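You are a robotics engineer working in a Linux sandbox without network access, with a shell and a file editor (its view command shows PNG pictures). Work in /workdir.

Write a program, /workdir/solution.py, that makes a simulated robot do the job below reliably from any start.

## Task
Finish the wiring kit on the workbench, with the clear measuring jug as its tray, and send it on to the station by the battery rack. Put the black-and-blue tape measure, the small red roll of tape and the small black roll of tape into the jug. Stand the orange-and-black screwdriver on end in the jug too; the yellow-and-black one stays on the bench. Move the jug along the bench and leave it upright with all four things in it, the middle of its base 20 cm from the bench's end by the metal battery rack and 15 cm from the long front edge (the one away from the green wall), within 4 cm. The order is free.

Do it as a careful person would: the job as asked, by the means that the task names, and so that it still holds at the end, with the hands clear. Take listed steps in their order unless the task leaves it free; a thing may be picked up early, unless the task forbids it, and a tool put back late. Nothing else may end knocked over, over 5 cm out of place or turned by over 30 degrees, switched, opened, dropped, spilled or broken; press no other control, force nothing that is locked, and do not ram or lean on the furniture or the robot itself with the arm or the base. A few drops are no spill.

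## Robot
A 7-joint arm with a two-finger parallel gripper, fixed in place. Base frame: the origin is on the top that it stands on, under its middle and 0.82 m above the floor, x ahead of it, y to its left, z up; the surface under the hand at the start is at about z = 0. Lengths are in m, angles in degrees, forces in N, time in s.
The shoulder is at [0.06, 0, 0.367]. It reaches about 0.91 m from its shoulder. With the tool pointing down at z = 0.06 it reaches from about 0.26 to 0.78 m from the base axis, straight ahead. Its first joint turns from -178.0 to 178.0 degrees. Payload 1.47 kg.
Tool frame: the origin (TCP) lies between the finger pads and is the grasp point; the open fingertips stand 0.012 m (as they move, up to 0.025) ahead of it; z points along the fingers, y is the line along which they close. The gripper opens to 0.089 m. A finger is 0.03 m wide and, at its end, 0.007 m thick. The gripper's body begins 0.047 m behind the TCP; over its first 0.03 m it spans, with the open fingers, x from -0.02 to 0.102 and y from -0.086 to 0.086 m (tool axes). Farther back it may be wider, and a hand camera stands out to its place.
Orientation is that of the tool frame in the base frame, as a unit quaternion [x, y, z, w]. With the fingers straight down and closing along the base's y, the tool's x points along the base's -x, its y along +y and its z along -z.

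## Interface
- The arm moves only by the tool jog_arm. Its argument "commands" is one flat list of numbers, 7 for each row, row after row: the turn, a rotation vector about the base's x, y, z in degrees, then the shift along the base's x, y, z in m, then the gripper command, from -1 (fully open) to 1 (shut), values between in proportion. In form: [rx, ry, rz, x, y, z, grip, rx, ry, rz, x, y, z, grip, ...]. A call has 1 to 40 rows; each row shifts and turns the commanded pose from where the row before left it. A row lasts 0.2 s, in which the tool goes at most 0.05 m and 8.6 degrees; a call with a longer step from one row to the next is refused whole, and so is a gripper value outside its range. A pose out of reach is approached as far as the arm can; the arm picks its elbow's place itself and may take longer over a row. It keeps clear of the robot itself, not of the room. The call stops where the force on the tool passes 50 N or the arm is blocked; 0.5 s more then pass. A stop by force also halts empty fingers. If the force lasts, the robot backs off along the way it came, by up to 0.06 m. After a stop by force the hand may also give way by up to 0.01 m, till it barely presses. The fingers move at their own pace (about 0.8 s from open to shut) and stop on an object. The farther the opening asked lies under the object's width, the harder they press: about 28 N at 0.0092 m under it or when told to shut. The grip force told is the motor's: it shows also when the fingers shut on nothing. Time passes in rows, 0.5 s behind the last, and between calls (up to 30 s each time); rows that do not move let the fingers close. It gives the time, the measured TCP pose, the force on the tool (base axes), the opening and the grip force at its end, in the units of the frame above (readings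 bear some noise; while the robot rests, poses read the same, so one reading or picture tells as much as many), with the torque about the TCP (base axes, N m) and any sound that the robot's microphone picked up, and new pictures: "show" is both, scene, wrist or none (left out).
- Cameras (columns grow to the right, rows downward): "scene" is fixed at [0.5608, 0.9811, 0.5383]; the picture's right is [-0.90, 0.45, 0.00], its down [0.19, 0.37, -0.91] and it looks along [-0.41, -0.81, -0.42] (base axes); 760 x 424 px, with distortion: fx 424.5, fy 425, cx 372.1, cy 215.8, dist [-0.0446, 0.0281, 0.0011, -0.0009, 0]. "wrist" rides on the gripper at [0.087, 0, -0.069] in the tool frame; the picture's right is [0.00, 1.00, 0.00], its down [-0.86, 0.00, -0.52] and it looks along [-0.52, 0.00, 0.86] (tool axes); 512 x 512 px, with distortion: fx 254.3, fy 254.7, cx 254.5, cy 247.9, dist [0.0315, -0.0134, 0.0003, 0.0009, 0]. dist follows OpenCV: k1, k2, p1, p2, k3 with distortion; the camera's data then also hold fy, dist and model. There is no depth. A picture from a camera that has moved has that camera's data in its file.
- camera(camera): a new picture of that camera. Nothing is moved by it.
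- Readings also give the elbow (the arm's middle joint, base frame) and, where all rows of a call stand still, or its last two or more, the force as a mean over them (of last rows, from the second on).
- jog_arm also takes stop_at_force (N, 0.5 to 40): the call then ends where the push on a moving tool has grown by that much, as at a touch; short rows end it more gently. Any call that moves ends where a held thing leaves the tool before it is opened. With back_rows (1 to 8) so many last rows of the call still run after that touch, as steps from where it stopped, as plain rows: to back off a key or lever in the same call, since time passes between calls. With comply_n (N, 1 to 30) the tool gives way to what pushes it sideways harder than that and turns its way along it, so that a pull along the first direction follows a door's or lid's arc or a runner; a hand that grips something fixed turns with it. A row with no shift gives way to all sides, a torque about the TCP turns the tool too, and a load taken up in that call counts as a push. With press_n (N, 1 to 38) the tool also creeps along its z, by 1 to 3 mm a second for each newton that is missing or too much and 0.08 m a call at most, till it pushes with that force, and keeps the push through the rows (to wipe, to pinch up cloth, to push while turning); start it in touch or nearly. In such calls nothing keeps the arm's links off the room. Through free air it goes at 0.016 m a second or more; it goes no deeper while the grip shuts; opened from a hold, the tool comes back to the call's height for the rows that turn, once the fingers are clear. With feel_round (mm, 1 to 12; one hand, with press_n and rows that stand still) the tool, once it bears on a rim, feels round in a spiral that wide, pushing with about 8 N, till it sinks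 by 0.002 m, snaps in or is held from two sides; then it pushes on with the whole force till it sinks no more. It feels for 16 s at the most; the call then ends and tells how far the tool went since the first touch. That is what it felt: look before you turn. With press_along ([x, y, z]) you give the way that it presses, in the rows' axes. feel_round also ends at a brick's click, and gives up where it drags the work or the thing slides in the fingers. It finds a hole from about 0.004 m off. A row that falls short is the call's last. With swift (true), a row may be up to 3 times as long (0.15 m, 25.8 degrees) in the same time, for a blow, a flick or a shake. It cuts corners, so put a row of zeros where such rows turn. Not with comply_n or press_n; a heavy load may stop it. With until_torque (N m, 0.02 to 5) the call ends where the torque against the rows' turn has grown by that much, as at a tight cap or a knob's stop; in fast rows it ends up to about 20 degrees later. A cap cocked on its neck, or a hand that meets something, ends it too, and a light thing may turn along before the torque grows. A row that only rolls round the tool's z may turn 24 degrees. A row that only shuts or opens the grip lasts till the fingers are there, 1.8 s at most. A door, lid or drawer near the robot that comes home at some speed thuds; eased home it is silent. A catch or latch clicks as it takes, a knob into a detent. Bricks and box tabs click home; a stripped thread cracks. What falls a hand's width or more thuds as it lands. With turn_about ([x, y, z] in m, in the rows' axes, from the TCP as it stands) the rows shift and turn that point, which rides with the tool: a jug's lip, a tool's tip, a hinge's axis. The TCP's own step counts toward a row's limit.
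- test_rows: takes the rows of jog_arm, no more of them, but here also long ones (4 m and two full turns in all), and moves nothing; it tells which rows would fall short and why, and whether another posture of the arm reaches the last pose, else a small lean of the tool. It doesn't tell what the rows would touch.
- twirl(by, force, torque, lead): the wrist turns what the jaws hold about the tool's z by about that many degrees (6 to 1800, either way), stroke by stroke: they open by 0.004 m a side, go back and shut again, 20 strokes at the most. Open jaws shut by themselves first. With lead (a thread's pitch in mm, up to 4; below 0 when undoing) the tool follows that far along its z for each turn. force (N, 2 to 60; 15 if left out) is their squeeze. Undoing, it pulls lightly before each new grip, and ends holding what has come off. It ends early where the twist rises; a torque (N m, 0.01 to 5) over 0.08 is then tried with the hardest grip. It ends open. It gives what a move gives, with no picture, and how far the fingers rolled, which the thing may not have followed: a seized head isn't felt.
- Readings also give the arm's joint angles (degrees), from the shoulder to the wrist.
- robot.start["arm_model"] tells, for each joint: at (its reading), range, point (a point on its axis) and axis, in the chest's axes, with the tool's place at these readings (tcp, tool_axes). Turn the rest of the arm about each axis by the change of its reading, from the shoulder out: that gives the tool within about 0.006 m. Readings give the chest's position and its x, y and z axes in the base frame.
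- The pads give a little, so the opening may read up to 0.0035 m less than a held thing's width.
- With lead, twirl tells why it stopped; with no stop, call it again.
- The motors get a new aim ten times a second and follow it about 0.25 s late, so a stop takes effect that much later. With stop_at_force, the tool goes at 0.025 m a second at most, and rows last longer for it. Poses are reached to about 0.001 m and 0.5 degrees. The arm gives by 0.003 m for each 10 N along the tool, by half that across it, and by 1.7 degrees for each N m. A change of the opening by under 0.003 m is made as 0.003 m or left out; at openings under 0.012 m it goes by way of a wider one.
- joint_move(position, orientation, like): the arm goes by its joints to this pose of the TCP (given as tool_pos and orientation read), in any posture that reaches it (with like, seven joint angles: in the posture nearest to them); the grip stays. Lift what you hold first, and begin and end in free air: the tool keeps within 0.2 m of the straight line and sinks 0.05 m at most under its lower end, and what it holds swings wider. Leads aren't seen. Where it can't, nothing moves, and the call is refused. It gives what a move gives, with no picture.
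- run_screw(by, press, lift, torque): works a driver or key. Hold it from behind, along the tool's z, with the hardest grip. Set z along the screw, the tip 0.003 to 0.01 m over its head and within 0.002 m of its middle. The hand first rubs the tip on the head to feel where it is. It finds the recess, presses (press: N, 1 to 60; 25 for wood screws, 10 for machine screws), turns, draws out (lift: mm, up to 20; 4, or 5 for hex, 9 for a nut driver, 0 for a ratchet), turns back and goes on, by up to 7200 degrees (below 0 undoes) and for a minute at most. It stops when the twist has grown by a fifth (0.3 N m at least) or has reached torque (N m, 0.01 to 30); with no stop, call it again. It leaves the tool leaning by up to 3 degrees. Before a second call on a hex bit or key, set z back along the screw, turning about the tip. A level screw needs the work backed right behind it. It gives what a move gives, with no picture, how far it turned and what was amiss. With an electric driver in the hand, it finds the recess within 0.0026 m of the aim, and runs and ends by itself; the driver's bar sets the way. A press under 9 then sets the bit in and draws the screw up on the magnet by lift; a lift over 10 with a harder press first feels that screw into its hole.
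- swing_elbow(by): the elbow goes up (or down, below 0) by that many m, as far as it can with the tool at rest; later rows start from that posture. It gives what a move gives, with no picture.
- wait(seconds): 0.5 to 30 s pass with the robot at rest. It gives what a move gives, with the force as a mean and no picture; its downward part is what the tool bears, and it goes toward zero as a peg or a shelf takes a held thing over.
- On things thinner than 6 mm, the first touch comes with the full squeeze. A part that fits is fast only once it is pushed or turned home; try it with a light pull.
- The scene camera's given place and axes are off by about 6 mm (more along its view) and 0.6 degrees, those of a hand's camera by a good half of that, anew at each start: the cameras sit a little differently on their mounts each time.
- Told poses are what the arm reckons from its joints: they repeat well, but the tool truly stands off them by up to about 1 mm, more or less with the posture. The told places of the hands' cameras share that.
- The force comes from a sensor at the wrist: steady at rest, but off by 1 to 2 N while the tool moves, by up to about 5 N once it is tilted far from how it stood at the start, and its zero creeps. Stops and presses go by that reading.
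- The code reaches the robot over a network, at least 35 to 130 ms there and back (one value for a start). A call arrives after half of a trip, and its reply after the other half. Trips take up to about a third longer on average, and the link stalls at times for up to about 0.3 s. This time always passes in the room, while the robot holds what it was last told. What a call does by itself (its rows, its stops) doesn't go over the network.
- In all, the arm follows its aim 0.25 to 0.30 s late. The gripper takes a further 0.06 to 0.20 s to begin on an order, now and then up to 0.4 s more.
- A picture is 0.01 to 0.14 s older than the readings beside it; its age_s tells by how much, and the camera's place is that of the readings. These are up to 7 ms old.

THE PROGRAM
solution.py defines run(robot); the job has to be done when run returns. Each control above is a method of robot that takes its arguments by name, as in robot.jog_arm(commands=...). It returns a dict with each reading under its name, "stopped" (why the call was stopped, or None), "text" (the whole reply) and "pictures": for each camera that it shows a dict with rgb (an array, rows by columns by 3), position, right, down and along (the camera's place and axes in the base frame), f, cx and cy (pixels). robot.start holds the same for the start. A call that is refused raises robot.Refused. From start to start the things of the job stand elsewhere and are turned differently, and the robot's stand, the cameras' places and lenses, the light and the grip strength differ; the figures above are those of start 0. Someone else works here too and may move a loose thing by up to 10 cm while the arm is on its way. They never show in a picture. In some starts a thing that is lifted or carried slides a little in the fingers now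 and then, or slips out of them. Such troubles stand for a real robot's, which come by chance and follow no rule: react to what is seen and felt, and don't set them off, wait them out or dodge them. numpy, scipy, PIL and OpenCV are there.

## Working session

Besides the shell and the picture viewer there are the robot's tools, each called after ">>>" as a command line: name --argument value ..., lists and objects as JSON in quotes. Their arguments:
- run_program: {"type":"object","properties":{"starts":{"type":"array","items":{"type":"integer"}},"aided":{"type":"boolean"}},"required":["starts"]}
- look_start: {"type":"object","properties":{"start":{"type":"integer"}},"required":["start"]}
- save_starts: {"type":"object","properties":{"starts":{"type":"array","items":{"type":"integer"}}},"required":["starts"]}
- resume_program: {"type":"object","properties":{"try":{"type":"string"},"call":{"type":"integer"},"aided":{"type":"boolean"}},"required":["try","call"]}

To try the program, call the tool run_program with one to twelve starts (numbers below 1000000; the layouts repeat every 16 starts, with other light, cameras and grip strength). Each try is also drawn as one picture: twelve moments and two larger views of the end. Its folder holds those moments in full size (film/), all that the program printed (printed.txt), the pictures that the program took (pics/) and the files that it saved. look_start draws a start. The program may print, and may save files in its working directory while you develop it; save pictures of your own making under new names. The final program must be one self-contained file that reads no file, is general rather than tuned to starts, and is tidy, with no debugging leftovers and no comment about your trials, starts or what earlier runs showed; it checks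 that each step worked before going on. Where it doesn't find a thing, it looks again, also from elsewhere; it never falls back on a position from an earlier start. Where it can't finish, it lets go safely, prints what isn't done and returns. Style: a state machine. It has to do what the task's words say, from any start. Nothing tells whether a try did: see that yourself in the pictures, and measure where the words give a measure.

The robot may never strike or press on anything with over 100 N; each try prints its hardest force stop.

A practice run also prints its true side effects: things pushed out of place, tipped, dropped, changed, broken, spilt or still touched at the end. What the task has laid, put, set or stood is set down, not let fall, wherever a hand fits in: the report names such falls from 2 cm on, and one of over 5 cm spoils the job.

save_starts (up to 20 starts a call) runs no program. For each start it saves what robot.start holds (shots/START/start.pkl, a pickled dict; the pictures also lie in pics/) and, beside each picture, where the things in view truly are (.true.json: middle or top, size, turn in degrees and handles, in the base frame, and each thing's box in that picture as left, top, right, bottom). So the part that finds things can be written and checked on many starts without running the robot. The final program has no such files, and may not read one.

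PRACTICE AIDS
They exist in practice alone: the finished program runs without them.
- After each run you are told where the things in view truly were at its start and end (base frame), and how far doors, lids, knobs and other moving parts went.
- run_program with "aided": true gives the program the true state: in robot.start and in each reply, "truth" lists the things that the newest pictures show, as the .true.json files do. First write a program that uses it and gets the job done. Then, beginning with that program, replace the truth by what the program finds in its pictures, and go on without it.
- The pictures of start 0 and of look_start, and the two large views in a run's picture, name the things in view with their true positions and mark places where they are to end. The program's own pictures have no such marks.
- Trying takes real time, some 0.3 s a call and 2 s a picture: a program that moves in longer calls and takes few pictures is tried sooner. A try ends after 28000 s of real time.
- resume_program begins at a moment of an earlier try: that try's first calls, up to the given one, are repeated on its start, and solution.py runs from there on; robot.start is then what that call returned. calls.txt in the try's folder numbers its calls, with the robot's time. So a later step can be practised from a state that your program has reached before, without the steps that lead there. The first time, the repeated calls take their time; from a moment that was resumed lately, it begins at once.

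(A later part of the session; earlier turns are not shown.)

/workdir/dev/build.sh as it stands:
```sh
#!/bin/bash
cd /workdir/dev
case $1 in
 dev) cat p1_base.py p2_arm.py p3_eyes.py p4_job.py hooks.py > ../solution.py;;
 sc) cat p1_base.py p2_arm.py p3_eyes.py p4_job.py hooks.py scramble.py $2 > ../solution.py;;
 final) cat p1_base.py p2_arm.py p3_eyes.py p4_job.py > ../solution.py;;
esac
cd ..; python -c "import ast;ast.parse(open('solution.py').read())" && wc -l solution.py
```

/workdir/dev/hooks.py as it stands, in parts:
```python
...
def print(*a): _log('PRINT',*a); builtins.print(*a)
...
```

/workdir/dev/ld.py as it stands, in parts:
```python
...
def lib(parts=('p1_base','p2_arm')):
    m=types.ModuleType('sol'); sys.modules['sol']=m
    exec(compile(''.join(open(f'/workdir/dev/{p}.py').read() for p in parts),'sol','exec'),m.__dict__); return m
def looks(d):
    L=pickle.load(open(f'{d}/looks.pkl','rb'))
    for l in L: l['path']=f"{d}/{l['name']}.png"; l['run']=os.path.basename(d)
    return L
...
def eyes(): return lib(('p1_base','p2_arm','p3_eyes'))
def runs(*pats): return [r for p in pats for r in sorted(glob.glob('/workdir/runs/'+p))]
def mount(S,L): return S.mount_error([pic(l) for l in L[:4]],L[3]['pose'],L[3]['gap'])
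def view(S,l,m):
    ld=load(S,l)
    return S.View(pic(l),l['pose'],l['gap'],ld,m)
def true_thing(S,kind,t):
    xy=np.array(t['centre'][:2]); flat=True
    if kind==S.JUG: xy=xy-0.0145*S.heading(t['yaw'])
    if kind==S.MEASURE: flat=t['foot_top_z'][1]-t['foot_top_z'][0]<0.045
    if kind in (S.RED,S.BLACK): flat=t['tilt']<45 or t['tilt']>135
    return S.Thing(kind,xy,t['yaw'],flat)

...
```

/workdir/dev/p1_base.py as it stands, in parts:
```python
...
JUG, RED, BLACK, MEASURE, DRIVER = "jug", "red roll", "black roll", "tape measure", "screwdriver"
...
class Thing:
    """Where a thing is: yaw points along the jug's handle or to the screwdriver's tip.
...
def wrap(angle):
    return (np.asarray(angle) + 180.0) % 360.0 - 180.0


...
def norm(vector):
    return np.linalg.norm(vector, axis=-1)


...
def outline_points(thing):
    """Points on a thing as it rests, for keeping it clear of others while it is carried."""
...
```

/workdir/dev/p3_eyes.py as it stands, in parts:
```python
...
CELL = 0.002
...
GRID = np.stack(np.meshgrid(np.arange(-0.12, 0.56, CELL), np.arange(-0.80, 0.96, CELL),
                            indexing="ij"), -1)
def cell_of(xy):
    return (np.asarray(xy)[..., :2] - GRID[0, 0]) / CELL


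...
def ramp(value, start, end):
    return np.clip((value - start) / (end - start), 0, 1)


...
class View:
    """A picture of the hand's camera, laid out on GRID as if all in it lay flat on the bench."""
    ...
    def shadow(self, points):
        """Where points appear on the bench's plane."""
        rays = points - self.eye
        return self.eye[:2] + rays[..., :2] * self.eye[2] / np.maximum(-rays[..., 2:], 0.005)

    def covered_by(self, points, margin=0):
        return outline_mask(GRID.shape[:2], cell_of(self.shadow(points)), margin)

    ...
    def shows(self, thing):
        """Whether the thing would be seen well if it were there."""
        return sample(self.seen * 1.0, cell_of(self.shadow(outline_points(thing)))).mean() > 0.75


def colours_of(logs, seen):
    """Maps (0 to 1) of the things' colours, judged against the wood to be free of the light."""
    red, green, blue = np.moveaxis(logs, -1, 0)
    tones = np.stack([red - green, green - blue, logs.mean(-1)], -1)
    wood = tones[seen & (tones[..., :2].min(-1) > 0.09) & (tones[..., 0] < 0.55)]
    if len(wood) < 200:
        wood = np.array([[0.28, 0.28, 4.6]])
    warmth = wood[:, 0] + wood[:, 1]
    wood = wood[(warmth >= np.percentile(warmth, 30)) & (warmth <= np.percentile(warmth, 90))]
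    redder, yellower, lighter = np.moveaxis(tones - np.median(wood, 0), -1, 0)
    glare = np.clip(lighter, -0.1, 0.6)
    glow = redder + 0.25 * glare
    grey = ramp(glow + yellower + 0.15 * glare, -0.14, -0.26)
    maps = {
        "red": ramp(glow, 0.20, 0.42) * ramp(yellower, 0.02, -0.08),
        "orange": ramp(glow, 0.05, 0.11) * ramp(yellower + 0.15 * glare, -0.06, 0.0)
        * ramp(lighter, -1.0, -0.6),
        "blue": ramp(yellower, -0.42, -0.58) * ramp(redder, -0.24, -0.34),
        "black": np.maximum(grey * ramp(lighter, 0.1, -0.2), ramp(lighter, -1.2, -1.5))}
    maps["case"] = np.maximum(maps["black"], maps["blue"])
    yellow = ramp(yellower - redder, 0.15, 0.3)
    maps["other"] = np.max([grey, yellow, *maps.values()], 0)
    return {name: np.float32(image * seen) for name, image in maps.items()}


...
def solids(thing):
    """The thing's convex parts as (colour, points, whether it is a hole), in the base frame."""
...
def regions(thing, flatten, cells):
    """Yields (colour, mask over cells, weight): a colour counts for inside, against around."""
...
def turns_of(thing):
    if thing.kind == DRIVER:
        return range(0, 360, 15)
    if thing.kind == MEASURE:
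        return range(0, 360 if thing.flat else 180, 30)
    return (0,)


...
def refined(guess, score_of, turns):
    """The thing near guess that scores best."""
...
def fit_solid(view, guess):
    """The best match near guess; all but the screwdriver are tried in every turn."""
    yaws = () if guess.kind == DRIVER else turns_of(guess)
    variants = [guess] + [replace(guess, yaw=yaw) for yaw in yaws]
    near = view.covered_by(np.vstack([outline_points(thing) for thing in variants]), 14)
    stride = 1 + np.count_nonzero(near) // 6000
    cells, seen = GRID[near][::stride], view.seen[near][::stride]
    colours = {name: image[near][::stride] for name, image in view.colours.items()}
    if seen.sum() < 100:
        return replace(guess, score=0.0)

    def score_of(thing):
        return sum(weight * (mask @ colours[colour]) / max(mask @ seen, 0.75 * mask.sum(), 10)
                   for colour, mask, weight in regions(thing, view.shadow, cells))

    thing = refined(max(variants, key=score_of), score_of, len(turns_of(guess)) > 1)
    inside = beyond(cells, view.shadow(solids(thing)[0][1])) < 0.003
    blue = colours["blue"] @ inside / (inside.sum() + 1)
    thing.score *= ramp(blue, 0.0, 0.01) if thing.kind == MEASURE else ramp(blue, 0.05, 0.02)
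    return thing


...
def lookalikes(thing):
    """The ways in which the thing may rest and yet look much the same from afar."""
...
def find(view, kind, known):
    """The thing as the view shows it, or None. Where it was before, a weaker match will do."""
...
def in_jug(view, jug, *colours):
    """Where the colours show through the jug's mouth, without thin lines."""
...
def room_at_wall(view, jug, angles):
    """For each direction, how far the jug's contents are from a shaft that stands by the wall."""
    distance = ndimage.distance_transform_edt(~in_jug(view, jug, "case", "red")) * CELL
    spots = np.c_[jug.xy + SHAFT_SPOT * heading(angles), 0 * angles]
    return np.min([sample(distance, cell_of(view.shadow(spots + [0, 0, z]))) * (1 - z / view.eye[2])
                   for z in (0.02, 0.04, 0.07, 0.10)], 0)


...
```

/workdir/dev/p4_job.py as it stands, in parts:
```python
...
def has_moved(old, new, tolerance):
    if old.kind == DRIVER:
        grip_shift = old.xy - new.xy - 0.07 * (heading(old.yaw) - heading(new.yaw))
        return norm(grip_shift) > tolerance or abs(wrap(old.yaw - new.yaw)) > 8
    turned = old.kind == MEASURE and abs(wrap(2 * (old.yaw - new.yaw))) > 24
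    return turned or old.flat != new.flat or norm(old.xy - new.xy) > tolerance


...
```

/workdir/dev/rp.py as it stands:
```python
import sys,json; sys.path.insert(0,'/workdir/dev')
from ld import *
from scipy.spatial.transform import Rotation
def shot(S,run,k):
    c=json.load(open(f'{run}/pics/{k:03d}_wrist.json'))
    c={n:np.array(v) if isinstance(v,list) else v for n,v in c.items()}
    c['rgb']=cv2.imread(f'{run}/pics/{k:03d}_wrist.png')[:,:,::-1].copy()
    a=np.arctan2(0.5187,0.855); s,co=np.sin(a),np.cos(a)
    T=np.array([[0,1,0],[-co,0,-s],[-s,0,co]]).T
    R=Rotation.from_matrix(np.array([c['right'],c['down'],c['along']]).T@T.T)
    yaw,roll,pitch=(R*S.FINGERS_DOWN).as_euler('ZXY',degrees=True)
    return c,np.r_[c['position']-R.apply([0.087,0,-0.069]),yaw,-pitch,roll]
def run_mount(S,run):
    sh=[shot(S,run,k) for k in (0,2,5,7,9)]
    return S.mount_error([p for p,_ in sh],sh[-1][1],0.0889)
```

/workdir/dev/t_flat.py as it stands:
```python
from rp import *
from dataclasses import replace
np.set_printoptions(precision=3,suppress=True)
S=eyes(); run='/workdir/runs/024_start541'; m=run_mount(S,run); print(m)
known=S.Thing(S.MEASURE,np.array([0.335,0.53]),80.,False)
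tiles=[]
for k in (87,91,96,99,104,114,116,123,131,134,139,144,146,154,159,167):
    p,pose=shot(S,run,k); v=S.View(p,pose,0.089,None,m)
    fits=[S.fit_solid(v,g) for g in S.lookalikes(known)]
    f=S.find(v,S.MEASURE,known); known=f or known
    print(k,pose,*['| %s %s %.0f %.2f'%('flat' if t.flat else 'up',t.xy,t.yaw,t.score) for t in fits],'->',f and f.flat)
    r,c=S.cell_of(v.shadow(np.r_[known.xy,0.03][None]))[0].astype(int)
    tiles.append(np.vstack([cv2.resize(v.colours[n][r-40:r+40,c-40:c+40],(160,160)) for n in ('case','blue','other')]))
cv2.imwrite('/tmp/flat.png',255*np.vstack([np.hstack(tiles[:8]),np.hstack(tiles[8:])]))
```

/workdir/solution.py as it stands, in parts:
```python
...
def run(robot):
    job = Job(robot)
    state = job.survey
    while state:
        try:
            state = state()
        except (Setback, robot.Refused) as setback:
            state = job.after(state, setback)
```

View /tmp/flat.png

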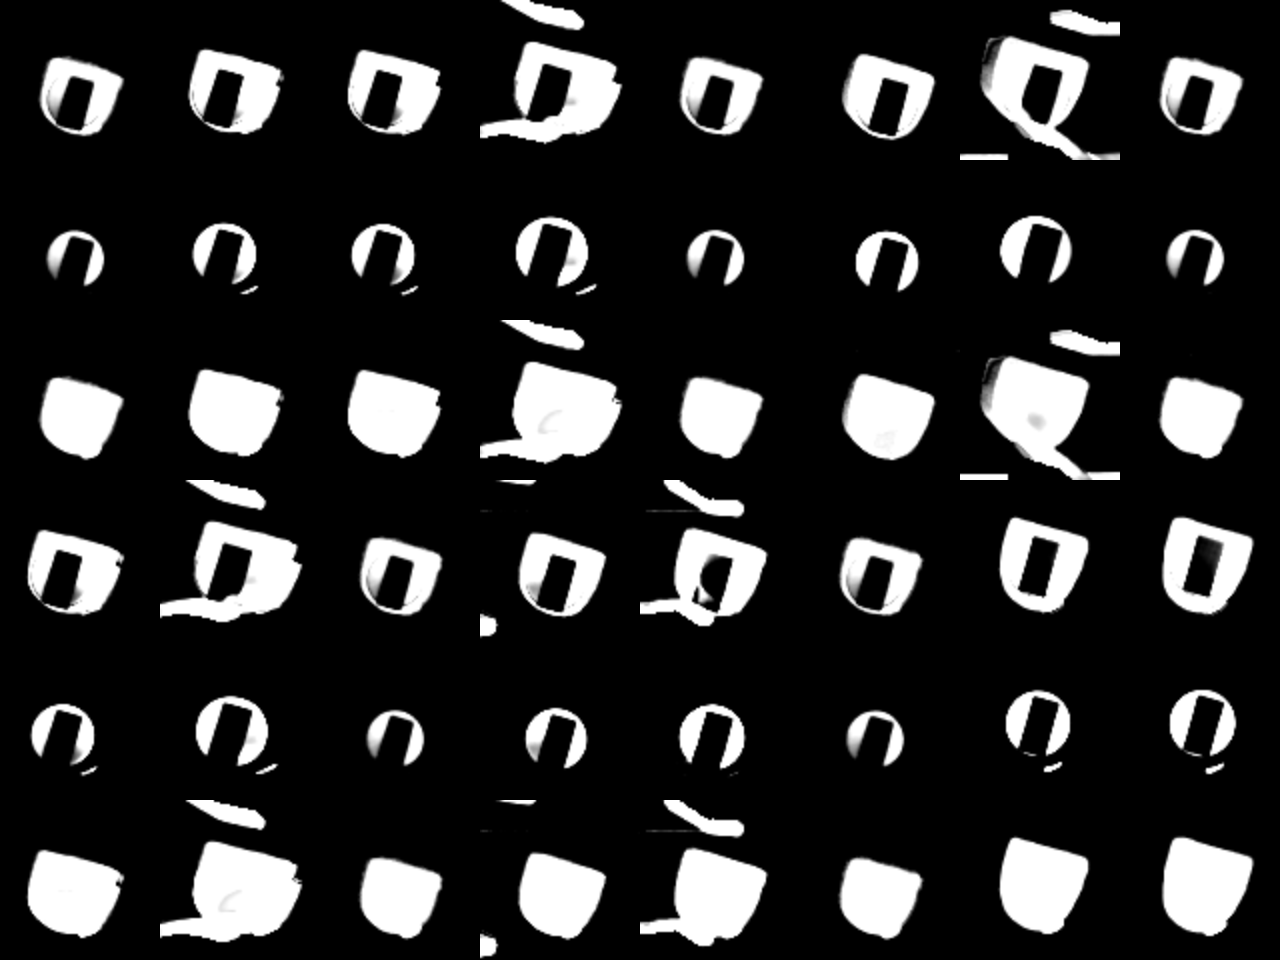

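```bash
cd /workdir; cp dev/p3_eyes.py dev/old_p3.py; python - <<'E'
p='dev/p3_eyes.py'
s=open(p).read()
old='''    maps["case"] = np.maximum(maps["black"], maps["blue"])
'''
new='''    belt_clip = grey * ndimage.grey_closing(maps["blue"], 21)
    maps["case"] = np.max([maps["black"], maps["blue"], belt_clip], 0)
'''
assert old in s
open(p,'w').write(s.replace(old,new))
E
cd dev; python t_flat.py 2>/dev/null | cut -c1-4,50-; cat > t_cmp.py <<'E'
import sys; sys.path.insert(0,'/workdir/dev')
from ld import *
from multiprocessing import Pool
def one(r):
    out=[]
    for tag,parts in (('old',('p1_base','p2_arm','old_p3')),('new',('p1_base','p2_arm','p3_eyes'))):
        S=lib(parts)
        try: L=looks(r); m=mount(S,L)
        except Exception: return []
        for l in L:
            t=l['known'].get('tape measure')
            if not t or l['load'] or not any(w in l['name'] for w in ('reach_tape','close_in_tape')): continue
            th=true_thing(S,S.MEASURE,t); v=view(S,l,m)
            if not v.shows(th): continue
            fits=[S.fit_solid(v,g) for g in S.lookalikes(th)]
            good,bad=fits[int(th.flat)],fits[1-int(th.flat)]
            out.append((tag,bool(th.flat),good.score,good.score-bad.score,np.linalg.norm(good.xy-th.xy),r[-12:]+l['name']))
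    return out
if __name__=='__main__':
    rs=[r for r in runs('01[0-7]_*') if os.path.exists(r+'/looks.pkl')]
    with Pool(os.cpu_count()) as p: res=sum(p.map(one,rs),[])
    for flat in (False,True):
        for tag in ('old','new'):
            a=np.array([x[2:5] for x in res if x[0]==tag and x[1]==flat])
            print('flat' if flat else 'up',tag,len(a),'score min/med %.2f %.2f'%(a[:,0].min(),np.median(a[:,0])),'margin min/p5/med %.2f %.2f %.2f'%(a[:,1].min(),np.percentile(a[:,1],5),np.median(a[:,1])),'wrong',(a[:,1]<0).sum(),'err mm med/max %.1f %.1f'%(1e3*np.median(a[:,2]),1e3*a[:,2].max()))
    print(sorted([(round(x[3],2),x[1],x[5]) for x in res if x[0]=='new'])[:6])
E
timeout 550 python t_cmp.py
```

```text
[-0.
87 [up [0.333 0.523] 73 0.75 | flat [0.339 0.523] 63 0.68 -> False
91 [up [0.336 0.53 ] 78 0.75 | flat [0.339 0.522] 65 0.77 -> True
96 [up [0.343 0.529] 103 0.73 | flat [0.34  0.522] 66 0.78 -> True
99 [up [0.34  0.544] 76 0.68 | flat [0.339 0.522] 62 0.78 -> True
104  up [0.334 0.523] 74 0.76 | flat [0.338 0.523] 63 0.69 -> False
114     0.081] | up [0.33  0.516] 71 0.70 | flat [0.336 0.525] 77 0.77 -> True
116     0.063] | up [0.33  0.503] 72 0.63 | flat [0.341 0.526] -4 0.75 -> True
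123  up [0.334 0.523] 74 0.75 | flat [0.339 0.524] 61 0.69 -> False
131  up [0.335 0.531] 76 0.74 | flat [0.34  0.522] 66 0.77 -> True
134  up [0.34  0.544] 78 0.68 | flat [0.34  0.521] 153 0.80 -> True
139  up [0.334 0.523] 75 0.75 | flat [0.346 0.518] 157 0.75 -> False
144  up [0.332 0.522] 72 0.79 | flat [0.335 0.52 ] 84 0.72 -> False
146  up [0.334 0.526] 74 0.80 | flat [0.345 0.519] 117 0.72 -> False
154  up [0.334 0.523] 75 0.76 | flat [0.339 0.524] 60 0.67 -> False
159 225] | up [0.35  0.519] 75 0.78 | flat [0.342 0.522] 60 0.79 -> True
167 134] | up [0.354 0.514] 67 0.81 | flat [0.343 0.519] 156 0.87 -> True
up old 63 score min/med 0.68 0.79 margin min/p5/med 0.04 0.07 0.14 wrong 0 err mm med/max 2.1 7.1
up new 63 score min/med 0.68 0.79 margin min/p5/med 0.04 0.07 0.14 wrong 0 err mm med/max 2.1 7.3Traceback (most recent call last):
  File "/workdir/dev/t_cmp.py", line 25, in <module>
    print('flat' if flat else 'up',tag,len(a),'score min/med %.2f %.2f'%(a[:,0].min(),np.median(a[:,0])),'margin min/p5/med %.2f %.2f %.2f'%(a[:,1].min(),np.percentile(a[:,1],5),np.median(a[:,1])),'wrong',(a[:,1]<0).sum(),'err mm med/max %.1f %.1f'%(1e3*np.median(a[:,2]),1e3*a[:,2].max()))
                                                                         ~^^^^^
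IndexError: too many indices for array: array is 1-dimensional, but 2 were indexed
```

```bash
cd /workdir/dev; cat > t_flat2.py <<'E'
from rp import *
from dataclasses import replace
np.set_printoptions(precision=3,suppress=True)
S=eyes(); run='/workdir/runs/024_start541'; m=run_mount(S,run)
known=S.Thing(S.MEASURE,np.array([0.339,0.523]),65.,False)
tiles=[]
for k in (87,91,144,167):
    p,pose=shot(S,run,k); v=S.View(p,pose,0.089,None,m)
    r,c=S.cell_of(v.shadow(np.r_[known.xy,0.03][None]))[0].astype(int)
    im=cv2.cvtColor(np.uint8(160*cv2.resize(v.colours['case'][r-35:r+35,c-35:c+35],(350,350),interpolation=0)),8)
    im[...,0]=np.maximum(im[...,0],255*cv2.resize(v.colours['blue'][r-35:r+35,c-35:c+35],(350,350),interpolation=0))
    for g,col in zip(S.lookalikes(known),((0,0,255),(0,255,0))):
        t=S.fit_solid(v,g)
        pts=(S.cell_of(v.shadow(S.solids(t)[0][1]))-[r-35,c-35]+0.5)*5
        cv2.polylines(im,[cv2.convexHull(np.int32(pts[:,::-1]))],True,col,1)
        near=v.covered_by(S.outline_points(t),14); cells=S.GRID[near]
        print(k,t.flat,round(t.score,2),[(round(w,1),round(float(mask@v.colours[cn][near]/mask.sum()),2)) for cn,mask,w in S.regions(t,v.shadow,cells)])
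    tiles.append(im)
cv2.imwrite('/tmp/flat.png',np.hstack(tiles))
E
python t_flat2.py
```

```text
87 False 0.75 [(1.0, 0.98), (-0.6, 0.38)]
87 True 0.68 [(1.0, 0.8), (-0.6, 0.2)]
91 False 0.73 [(1.0, 0.93), (-0.6, 0.33)]
91 True 0.77 [(1.0, 0.87), (-0.6, 0.16)]
144 False 0.67 [(1.0, 0.95), (-0.6, 0.47)]
144 True 0.72 [(1.0, 0.85), (-0.6, 0.22)]
167 False 0.81 [(1.0, 0.9), (-0.6, 0.17)]
167 True 0.79 [(1.0, 0.9), (-0.6, 0.17)]
```

View /tmp/flat.png

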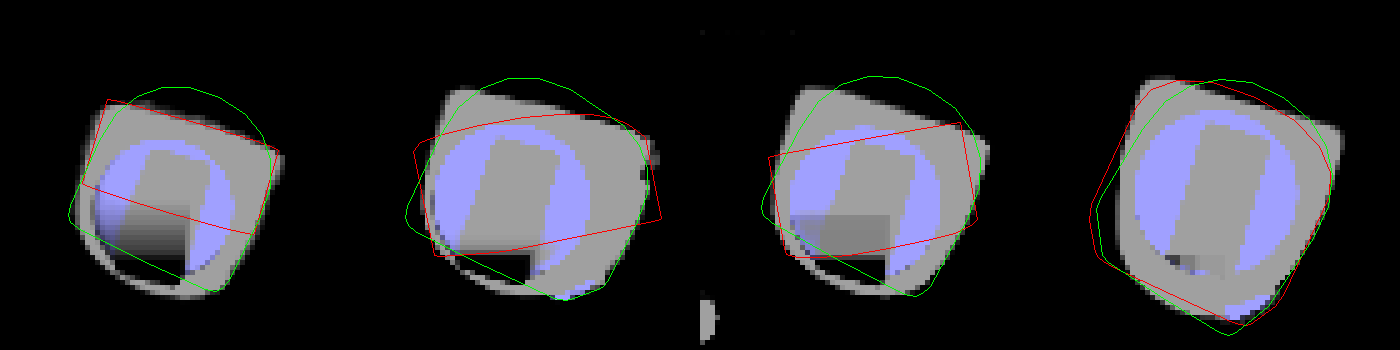

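```bash
cd /workdir/dev; python - <<'E'
p='p3_eyes.py'
s=open(p).read()
s=s.replace('grey * ndimage.grey_closing(maps["blue"], 21)','grey * ndimage.maximum_filter(maps["blue"], 21)')
old='''    distance = ndimage.distance_transform_edt(~in_jug(view, jug, "case", "red")) * CELL
'''
new='''    distance = ndimage.distance_transform_edt(~in_jug(view, jug, "black", "blue", "red")) * CELL
'''
assert old in s
open(p,'w').write(s.replace(old,new))
s=open('t_cmp.py').read()
s=s.replace("            print('flat' if flat","            if len(a): print('flat' if flat")
s=s.replace("runs('01[0-7]_*')","runs('0[01]*')")
open('t_cmp.py','w').write(s)
E
python t_flat.py 2>/dev/null | sed 's/\[[^]]*\]//'; python t_flat2.py; timeout 500 python t_cmp.py; for r in 021_start219 024_start524 024_start638; do ls ../runs/$r/pics | grep wrist.png | cut -c1-3 | tr '\n' ' '; echo; done
```

```text
87  | up [0.333 0.523] 74 0.74 | flat [0.347 0.52 ] -10 0.81 -> True
91  | up [0.346 0.525] -4 0.79 | flat [0.347 0.52 ] 257 0.91 -> True
96  | up [0.346 0.527] -4 0.80 | flat [0.347 0.52 ] 257 0.91 -> True
99  | up [0.347 0.54 ] 5 0.73 | flat [0.347 0.52 ] 256 0.84 -> True
104  | up [0.349 0.52 ] 120 0.62 | flat [0.349 0.519] 254 0.88 -> True
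114  | up [0.34  0.515] 149 0.82 | flat [0.345 0.521] 252 0.92 -> True
116  | up [0.34  0.504] 159 0.67 | flat [0.345 0.521] 252 0.82 -> True
123  | up [0.349 0.52 ] 121 0.62 | flat [0.347 0.518] 157 0.87 -> True
131  | up [0.346 0.527] -4 0.80 | flat [0.345 0.519] 160 0.90 -> True
134  | up [0.351 0.538] -13 0.74 | flat [0.342 0.519] 159 0.82 -> True
139  | up [0.334 0.523] 75 0.74 | flat [0.346 0.518] 157 0.87 -> True
144  | up [0.347 0.522] 124 0.66 | flat [0.346 0.519] 252 0.90 -> True
146  | up [0.346 0.518] 8 0.69 | flat [0.346 0.521] 253 0.82 -> True
154  | up [0.35  0.521] 125 0.62 | flat [0.346 0.518] 157 0.87 -> True
159  | up [0.35  0.519] 74 0.78 | flat [0.344 0.519] 156 0.89 -> True
167  | up [0.354 0.514] 63 0.82 | flat [0.343 0.519] 156 0.88 -> True
87 False 0.74 [(1.0, 0.98), (-0.6, 0.4)]
87 True 0.81 [(1.0, 0.94), (-0.6, 0.22)]
91 False 0.74 [(1.0, 0.93), (-0.6, 0.31)]
91 True 0.82 [(1.0, 0.93), (-0.6, 0.17)]
144 False 0.65 [(1.0, 0.98), (-0.6, 0.55)]
144 True 0.83 [(1.0, 0.95), (-0.6, 0.19)]
167 False 0.82 [(1.0, 0.91), (-0.6, 0.17)]
167 True 0.8 [(1.0, 0.91), (-0.6, 0.17)]
000 002 005 007 009 012 014 019 021 026 030 035 037 042 045 050 054 058 061 066 070 073 083 085 090 095 099 102 111 113 118 122 125 129 133 137 139 144 160 163 167 172 180 184 187 190 194 201 
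000 002 005 007 009 012 014 019 022 027 030 034 039 041 046 049 054 057 061 066 068 073 076 085 088 092 095 100 103 107 112 114 119 135 138 142 151 154 156 158 163 167 175 187 191 201 203 208 215 220 222 228 
000 002 005 007 009 012 014 019 022 027 031 036 038 043 046 051 055 059 062 067 070 079 082 086 089 094 098 103 105 109 126 129 133 138 146 150 153 158 multiprocessing.pool.RemoteTraceback: 
"""
Traceback (most recent call last):
  File "/workdir/dev/t_cmp.py", line 12, in one
    if not t or l['load'] or not any(w in l['name'] for w in ('reach_tape','close_in_tape')): continue
                ~^^^^^^^^
KeyError: 'load'
"""

The above exception was the direct cause of the following exception:

Traceback (most recent call last):
  File "/workdir/dev/t_cmp.py", line 21, in <module>
    with Pool(os.cpu_count()) as p: res=sum(p.map(one,rs),[])
                                            ~~~~~^^^^^^^^
KeyError: 'load'
```

View /tmp/flat.png

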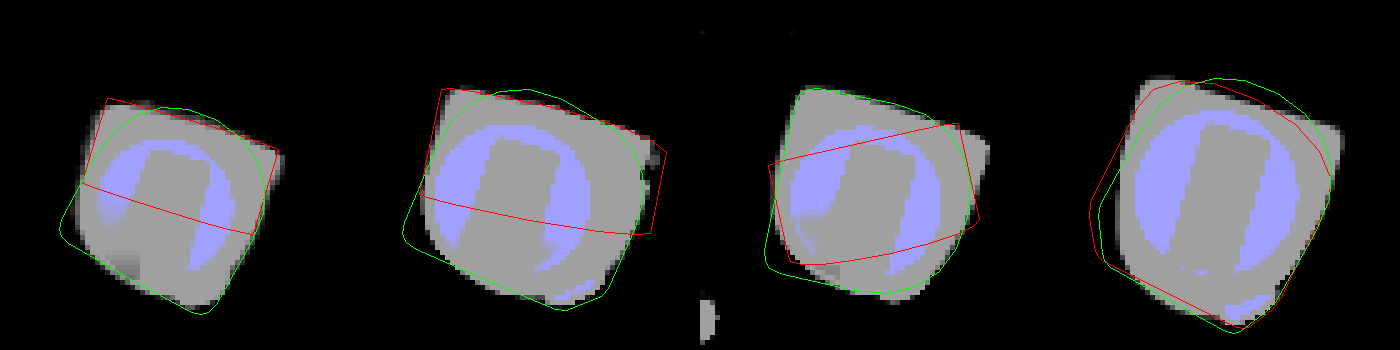

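```bash
cd /workdir/dev; python - <<'E'
p='p3_eyes.py'
s=open(p).read()
old='''    yaws = () if guess.kind == DRIVER else turns_of(guess)
    variants = [guess] + [replace(guess, yaw=yaw) for yaw in yaws]
    near = view.covered_by(np.vstack([outline_points(thing) for thing in variants]), 14)
'''
new='''    def variants(thing):
        yaws = () if thing.kind == DRIVER else turns_of(thing)
        return [thing] + [replace(thing, yaw=yaw) for yaw in yaws]

    near = view.covered_by(np.vstack([outline_points(thing) for thing in variants(guess)]), 14)
'''
assert old in s; s=s.replace(old,new)
old='''    thing = refined(max(variants, key=score_of), score_of, len(turns_of(guess)) > 1)
'''
new='''    thing = guess
    for _ in range(2 if guess.kind == MEASURE else 1):
        thing = refined(max(variants(thing), key=score_of), score_of, len(turns_of(guess)) > 1)
'''
assert old in s; s=s.replace(old,new)
open(p,'w').write(s)
import glob
for p in ('p3_eyes.py','p4_job.py'):
    s=open(p).read()
    old='''    turned = old.kind == MEASURE and abs(wrap(2 * (old.yaw - new.yaw))) > 24
'''
    new='''    sides = 4 if old.flat else 2
    turned = old.kind == MEASURE and abs(wrap(sides * (old.yaw - new.yaw))) > 12 * sides
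'''
    if old in s: open(p,'w').write(s.replace(old,new)); print('patched',p)
s=open('t_cmp.py').read()
s=s.replace("if not t or l['load'] or","if not t or l.get('load',1) or")
open('t_cmp.py','w').write(s)
E
cat > t_flat3.py <<'E'
from rp import *
from multiprocessing import Pool
np.set_printoptions(precision=3,suppress=True)
def one(a):
    run,ks=a; run='/workdir/runs/'+run; out=[run]
    for tag,parts in (('old',('p1_base','p2_arm','old_p3')),('new',('p1_base','p2_arm','p3_eyes'))):
        S=lib(parts); m=run_mount(S,run); known=None; row=[]
        for k in ks:
            p,pose=shot(S,run,k); v=S.View(p,pose,0.089,None,m)
            f=S.find(v,S.MEASURE,known); known=f or known
            if not f: row.append(f'{k}:none'); continue
            o=S.fit_solid(v,S.lookalikes(f)[1-int(f.flat)])
            row.append('%d:%s(%.0f,%.0f,%.0f)%.2f%+.2f'%(k,'F' if f.flat else 'U',*(1e3*f.xy),f.yaw%360,f.score,f.score-o.score))
        out.append(tag+' '+' '.join(row))
    return '\n'.join(out)
if __name__=='__main__':
    with Pool(4) as p: print(*p.map(one,[('024_start541',(84,87,91,96,99,104,114,123,139,144,154,159,167)),('021_start219',(83,85,90,95,99,102,111,113,118,122,125)),('024_start524',(85,88,92,95,100)),('024_start638',(79,82,86,89))]),sep='\n')
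E
python t_flat3.py; timeout 500 python t_cmp.py
```

```text
patched p4_job.py
/workdir/runs/024_start541
old 84:none 87:U(350,539,357)0.57+0.23 91:U(335,530,78)0.60+0.03 96:U(335,531,77)0.60+0.04 99:F(339,522,63)0.58+0.05 104:U(333,523,74)0.60+0.11 114:U(330,516,71)0.57+0.01 123:U(333,524,73)0.59+0.11 139:U(333,523,74)0.59+0.11 144:U(332,522,72)0.64+0.14 154:U(333,523,74)0.60+0.12 159:F(342,522,60)0.56+0.02 167:F(343,519,155)0.65+0.07
new 84:F(348,518,253)0.93+0.14 87:F(349,519,254)0.87+0.17 91:F(347,520,257)0.91+0.12 96:F(347,520,256)0.91+0.11 99:F(347,520,256)0.84+0.10 104:F(349,519,254)0.88+0.26 114:F(345,522,252)0.92+0.10 123:F(347,518,157)0.87+0.11 139:F(346,518,157)0.87+0.11 144:F(346,519,252)0.90+0.14 154:F(346,518,157)0.87+0.18 159:F(344,519,156)0.89+0.11 167:F(343,519,155)0.88+0.07
/workdir/runs/021_start219
old 83:U(341,520,77)0.61+0.09 85:U(341,523,79)0.61+0.11 90:F(358,521,87)0.60+0.07 95:F(362,521,348)0.76+0.12 99:F(362,521,348)0.76+0.12 102:F(365,518,342)0.83+0.23 111:U(276,512,75)0.58+0.05 113:U(268,513,86)0.62+0.27 118:F(287,511,82)0.58+0.06 122:F(288,512,83)0.61+0.12 125:F(286,514,87)0.74+0.21
new 83:F(359,519,350)0.84+0.21 85:F(360,520,349)0.85+0.10 90:F(360,524,349)0.90+0.11 95:F(362,521,348)0.92+0.12 99:F(362,521,348)0.92+0.12 102:F(365,518,338)0.90+0.25 111:F(287,507,153)0.80+0.15 113:F(290,507,249)0.86+0.15 118:F(290,510,248)0.89+0.09 122:F(290,511,249)0.89+0.07 125:F(290,513,249)0.87+0.24
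/workdir/runs/024_start524
old 85:F(337,650,259)0.78+0.23 88:F(337,649,260)0.80+0.24 92:F(338,651,261)0.85+0.15 95:F(338,652,262)0.91+0.15 100:U(450,73,146)0.58+0.04
new 85:F(335,652,358)0.88+0.24 88:F(336,651,357)0.88+0.24 92:F(338,651,262)0.93+0.14 95:F(338,652,261)0.92+0.15 100:F(412,97,135)0.57-0.01
/workdir/runs/024_start638
old 79:F(282,405,358)0.60+0.03 82:F(281,405,359)0.60+0.02 86:F(282,405,92)0.67+0.09 89:F(281,408,89)0.82+0.30
new 79:F(282,405,358)0.88+0.12 82:F(281,405,359)0.89+0.18 86:F(282,405,92)0.91+0.10 89:F(281,407,89)0.91+0.23
up old 93 score min/med 0.68 0.79 margin min/p5/med 0.04 0.07 0.14 wrong 0 err mm med/max 2.0 7.1
up new 93 score min/med 0.67 0.76 margin min/p5/med -0.02 0.03 0.09 wrong 1 err mm med/max 2.5 8.9
flat old 3 score min/med 0.79 0.79 margin min/p5/med 0.12 0.12 0.16 wrong 0 err mm med/max 0.8 1.8
flat new 3 score min/med 0.83 0.89 margin min/p5/med 0.10 0.11 0.16 wrong 0 err mm med/max 0.8 1.8
[(np.float64(-0.02), False, '/012_start31L17_reach_tape'), (np.float64(0.02), False, '/008_start23L16_reach_tape'), (np.float64(0.02), False, '/013_start32L17_reach_tape'), (np.float64(0.03), False, '/012_start28L18_reach_tape'), (np.float64(0.03), False, '/012_start28L22_reach_tape'), (np.float64(0.03), False, '/013_start35L21_close_in_tape')]
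```

```bash
cd /workdir/dev; cat > t_var.py <<'E'
from rp import *
from multiprocessing import Pool
src=open('p3_eyes.py').read()
CL='grey * ndimage.maximum_filter(maps["blue"], 21)'
V={'none':'0 * grey','max':CL,'dens':'grey * ramp(cv2.blur(maps["blue"], (21, 21)), 0.04, 0.12)','dens2':'grey * ramp(cv2.blur(maps["blue"], (25, 25)), 0.08, 0.14)'}
def make(v):
    S=lib(); exec(src.replace(CL,V[v]),S.__dict__); return S
FL={'024_start541':((.347,.52),(84,87,91,96,99,104,114,123,139,144,154,159,167)),'021_start219':((.361,.521),(83,85,90,95,99)),'021_start219/':((.29,.51),(111,113,118,122,125)),'024_start524':((.337,.651),(85,88,92,95)),'024_start638':((.282,.405),(79,82,86,89))}
def meas(S,v,th):
    fits=[S.fit_solid(v,g) for g in S.lookalikes(th)]
    good,bad=fits[int(th.flat)],fits[1-int(th.flat)]
    inside=v.covered_by(S.solids(fits[1])[0][1],1)
    return (th.flat,good.score,good.score-bad.score,np.linalg.norm(good.xy-th.xy),v.colours['blue'][inside].mean())
def one(a):
    var,r=a; S=make(var); out=[]
    if r in FL:
        run='/workdir/runs/'+r; m=run_mount(S,run)
        for k in FL[r][1]:
            p,pose=shot(S,run,k)
            out.append((var,*meas(S,S.View(p,pose,0.089,None,m),S.Thing(S.MEASURE,np.array(FL[r][0]),0.,True))))
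        return out
    try: L=looks(r); m=mount(S,L)
    except Exception: return []
    for l in L:
        t=l['known'].get('tape measure')
        if not t or l.get('load',1) or not any(w in l['name'] for w in ('reach_tape','close_in_tape')): continue
        th=true_thing(S,S.MEASURE,t); v=view(S,l,m)
        if v.shows(th): out.append((var,*meas(S,v,th)))
    return out
if __name__=='__main__':
    rs=[r for r in runs('0[01]*') if os.path.exists(r+'/looks.pkl')]+list(FL)
    with Pool(os.cpu_count()) as p: res=sum(p.map(one,[(v,r) for v in V for r in rs],1),[])
    for flat in (False,True):
        for tag in V:
            a=np.array([x[2:] for x in res if x[0]==tag and x[1]==flat])
            print('flat' if flat else 'up',tag,len(a),'score %.2f %.2f'%(a[:,0].min(),np.median(a[:,0])),'margin %.2f %.2f %.2f'%(a[:,1].min(),np.percentile(a[:,1],5),np.median(a[:,1])),'wrong',(a[:,1]<0).sum(),'err %.1f %.1f'%(1e3*np.median(a[:,2]),1e3*a[:,2].max()),'blue %.2f %.2f %.2f'%(a[:,3].min(),np.median(a[:,3]),a[:,3].max()))
    print([(round(float(x[3]),2),round(float(x[5]),2)) for x in sorted([x for x in res if x[0]=='dens' and not x[1]],key=lambda x:x[3])[:12]])
E
timeout 570 python t_var.py
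```

```text
up none 93 score 0.68 0.79 margin 0.04 0.07 0.14 wrong 0 err 2.1 7.1 blue 0.02 0.06 0.17
up max 93 score 0.67 0.76 margin -0.02 0.03 0.09 wrong 1 err 2.5 8.9 blue 0.01 0.06 0.17
up dens 93 score 0.68 0.79 margin 0.04 0.07 0.13 wrong 0 err 2.2 7.3 blue 0.01 0.06 0.17
up dens2 93 score 0.68 0.79 margin 0.04 0.07 0.14 wrong 0 err 2.1 7.1 blue 0.02 0.06 0.17
flat none 34 score 0.56 0.65 margin 0.02 0.03 0.14 wrong 0 err 1.1 3.4 blue 0.19 0.22 0.29
flat max 34 score 0.83 0.89 margin 0.06 0.08 0.14 wrong 0 err 1.3 3.1 blue 0.19 0.22 0.29
flat dens 34 score 0.83 0.89 margin 0.06 0.09 0.14 wrong 0 err 1.3 3.3 blue 0.19 0.22 0.29
flat dens2 34 score 0.83 0.89 margin 0.06 0.09 0.14 wrong 0 err 1.3 3.3 blue 0.19 0.22 0.29
[(0.04, 0.06), (0.05, 0.07), (0.05, 0.05), (0.06, 0.05), (0.06, 0.1), (0.07, 0.06), (0.08, 0.04), (0.08, 0.05), (0.08, 0.06), (0.08, 0.03), (0.08, 0.17), (0.09, 0.06)]
```

```bash
cd /workdir; python - <<'E'
p='dev/p3_eyes.py'
s=open(p).read()
old='grey * ndimage.maximum_filter(maps["blue"], 21)'
assert old in s
open(p,'w').write(s.replace(old,'grey * ramp(cv2.blur(maps["blue"], (25, 25)), 0.08, 0.14)'))
E
dev/build.sh final; awk 'length>100{print FILENAME": "FNR}' solution.py; diff dev/final_v3.py solution.py; cp solution.py dev/final_v4.py
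```

```text
1411 solution.py
501c501,502
<     maps["case"] = np.maximum(maps["black"], maps["blue"])
---
>     belt_clip = grey * ramp(cv2.blur(maps["blue"], (25, 25)), 0.08, 0.14)
>     maps["case"] = np.max([maps["black"], maps["blue"], belt_clip], 0)
600,602c601,605
<     yaws = () if guess.kind == DRIVER else turns_of(guess)
<     variants = [guess] + [replace(guess, yaw=yaw) for yaw in yaws]
<     near = view.covered_by(np.vstack([outline_points(thing) for thing in variants]), 14)
---
>     def variants(thing):
>         yaws = () if thing.kind == DRIVER else turns_of(thing)
>         return [thing] + [replace(thing, yaw=yaw) for yaw in yaws]
> 
>     near = view.covered_by(np.vstack([outline_points(thing) for thing in variants(guess)]), 14)
613c616,618
<     thing = refined(max(variants, key=score_of), score_of, len(turns_of(guess)) > 1)
---
>     thing = guess
>     for _ in range(2 if guess.kind == MEASURE else 1):
>         thing = refined(max(variants(thing), key=score_of), score_of, len(turns_of(guess)) > 1)
732c737
<     distance = ndimage.distance_transform_edt(~in_jug(view, jug, "case", "red")) * CELL
---
>     distance = ndimage.distance_transform_edt(~in_jug(view, jug, "black", "blue", "red")) * CELL
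905c910,911
<     turned = old.kind == MEASURE and abs(wrap(2 * (old.yaw - new.yaw))) > 24
---
>     sides = 4 if old.flat else 2
>     turned = old.kind == MEASURE and abs(wrap(sides * (old.yaw - new.yaw))) > 12 * sides
```

>>> run_program --starts '[541]'

```text
start 541: the program ran to its end; ended at 191 s after 116 calls; force stops 0; side effects: none; picture: runs/025_start541/film.png
truly, at the start (base frame, m): tape measure middle [0.395, 0.483, 0.033], turned 63.0 degrees; measuring jug middle [0.356, 0.116, 0.073], turned 88.0 degrees; insulating tape middle [0.243, 0.441, 0.01], turned -31.0 degrees; insulating tape middle [0.176, 0.592, 0.01], turned 149.0 degrees; cross screwdriver middle [0.376, -0.121, 0.015], turned -90.0 degrees; workbench top [0.0, -0.13, 0.0], turned 90.0 degrees
truly, at the end (base frame, m): tape measure middle [0.281, 0.62, 0.075], turned 77.0 degrees; measuring jug middle [0.274, 0.633, 0.073], turned 105.0 degrees; insulating tape middle [0.28, 0.621, 0.032], turned -6.0 degrees; insulating tape middle [0.279, 0.619, 0.013], turned 166.0 degrees; cross screwdriver middle [0.297, 0.584, 0.098], turned 52.0 degrees; workbench top [0.0, -0.13, 0.0], turned 90.0 degrees; black inverter clamp middle [0.11, 0.429, 0.007], turned 90.0 degrees; wing nut of the black inverter clamp middle [0.127, 0.4, 0.008], turned to 0.0 degrees (shut 0.0, open 180.0); wing nut of the right red link clamp middle [0.118, 0.341, 0.008], turned to -0.0 degrees (shut 0.0, open 180.0); spanner middle [0.094, 0.735, 0.004], turned 155.0 degrees; right red link clamp middle [0.135, 0.311, 0.007], turned -90.0 degrees
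truly, parts that move: wing nut of the black inverter clamp turns from 0 (shut) to 180 (open) degrees: 0 at the start, 0 to 0 on the way, 0 at the end; wing nut of the right red link clamp turns from 0 (shut) to 180 (open) degrees: -0 at the start, -0 to -0 on the way, -0 at the end; wing nut of the right black link clamp turns from 0 (shut) to 180 (open) degrees: -0 at the start, -0 to -0 on the way, -0 at the end; multimeter dial turns from -50 (shut) to 50 (open) degrees: 0 at the start, 0 to 0 on the way, 0 at the end; wing nut of the left red link clamp turns from 0 (shut) to 180 (open) degrees: 0 at the start, 0 to 0 on the way, 0 at the end; wing nut of the left black link clamp turns from 0 (shut) to 180 (open) degrees: 0 at the start, 0 to 0 on the way, 0 at the end; right bench drawer slides from 0 (shut) to 360 (open) mm: 0 at the start, 0 to 0 on the way, 0 at the end; middle bench drawer slides from 0 (shut) to 360 (open) mm: 0 at the start, 0 to 0 on the way, 0 at the end
Done: the jug stands at its place with all four things in it.
```

```bash
cd /workdir; sed -i 's/^    job = Job(robot)$/    job = Job(robot)\n    job.inside = {BLACK, RED}\n    job.arm.set_gap(FULL_GAP)/' solution.py; tail -12 solution.py
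```

```text
def run(robot):
    job = Job(robot)
    job.inside = {BLACK, RED}
    job.arm.set_gap(FULL_GAP)
    state = job.survey
    while state:
        try:
            state = state()
        except (Setback, robot.Refused) as setback:
            state = job.after(state, setback)
```

>>> resume_program --try "024_start541" --call 68

```text
start 541: the program ran to its end; ended at 266 s after 104 calls; force stops 0; side effects: none; picture: runs/026_start541/film.png
truly, at the start (base frame, m): tape measure middle [0.395, 0.483, 0.033], turned 63.0 degrees; measuring jug middle [0.356, 0.116, 0.073], turned 88.0 degrees; insulating tape middle [0.243, 0.441, 0.01], turned -31.0 degrees; insulating tape middle [0.176, 0.592, 0.01], turned 149.0 degrees; cross screwdriver middle [0.376, -0.121, 0.015], turned -90.0 degrees; workbench top [0.0, -0.13, 0.0], turned 90.0 degrees
truly, at the end (base frame, m): tape measure middle [0.279, 0.622, 0.058], turned 78.0 degrees; measuring jug middle [0.283, 0.636, 0.073], turned 87.0 degrees; insulating tape middle [0.288, 0.619, 0.032], turned -24.0 degrees; insulating tape middle [0.288, 0.619, 0.013], turned 156.0 degrees; cross screwdriver middle [0.313, 0.595, 0.102], turned 44.0 degrees; workbench top [0.0, -0.13, 0.0], turned 90.0 degrees; black inverter clamp middle [0.11, 0.429, 0.007], turned 90.0 degrees; wing nut of the black inverter clamp middle [0.127, 0.4, 0.008], turned to 0.0 degrees (shut 0.0, open 180.0); spanner middle [0.094, 0.735, 0.004], turned 155.0 degrees; wing nut of the right red link clamp middle [0.118, 0.341, 0.008], turned to -0.0 degrees (shut 0.0, open 180.0); right red link clamp middle [0.135, 0.311, 0.007], turned -90.0 degrees
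truly, parts that move: wing nut of the black inverter clamp turns from 0 (shut) to 180 (open) degrees: 0 at the start, 0 to 0 on the way, 0 at the end; multimeter dial turns from -50 (shut) to 50 (open) degrees: 0 at the start, 0 to 0 on the way, 0 at the end; wing nut of the left red link clamp turns from 0 (shut) to 180 (open) degrees: 0 at the start, 0 to 0 on the way, 0 at the end; wing nut of the left black link clamp turns from 0 (shut) to 180 (open) degrees: 0 at the start, 0 to 0 on the way, 0 at the end; right bench drawer slides from 0 (shut) to 360 (open) mm: 0 at the start, 0 to 0 on the way, 0 at the end; middle bench drawer slides from 0 (shut) to 360 (open) mm: 0 at the start, 0 to 0 on the way, 0 at the end; wing nut of the right red link clamp turns from 0 (shut) to 180 (open) degrees: -0 at the start, -0 to -0 on the way, -0 at the end; wing nut of the right black link clamp turns from 0 (shut) to 180 (open) degrees: -0 at the start, -0 to -0 on the way, -0 at the end
Setback: the arm was stopped: stopped in row 11: the held thing left the tool; the commanded pose is now the measured one
Done: the jug stands at its place with all four things in it.
```

```bash
cd /workdir; dev/build.sh final; cmp solution.py dev/final_v4.py && echo "final restored"
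```

```text
1411 solution.py
final restored
```

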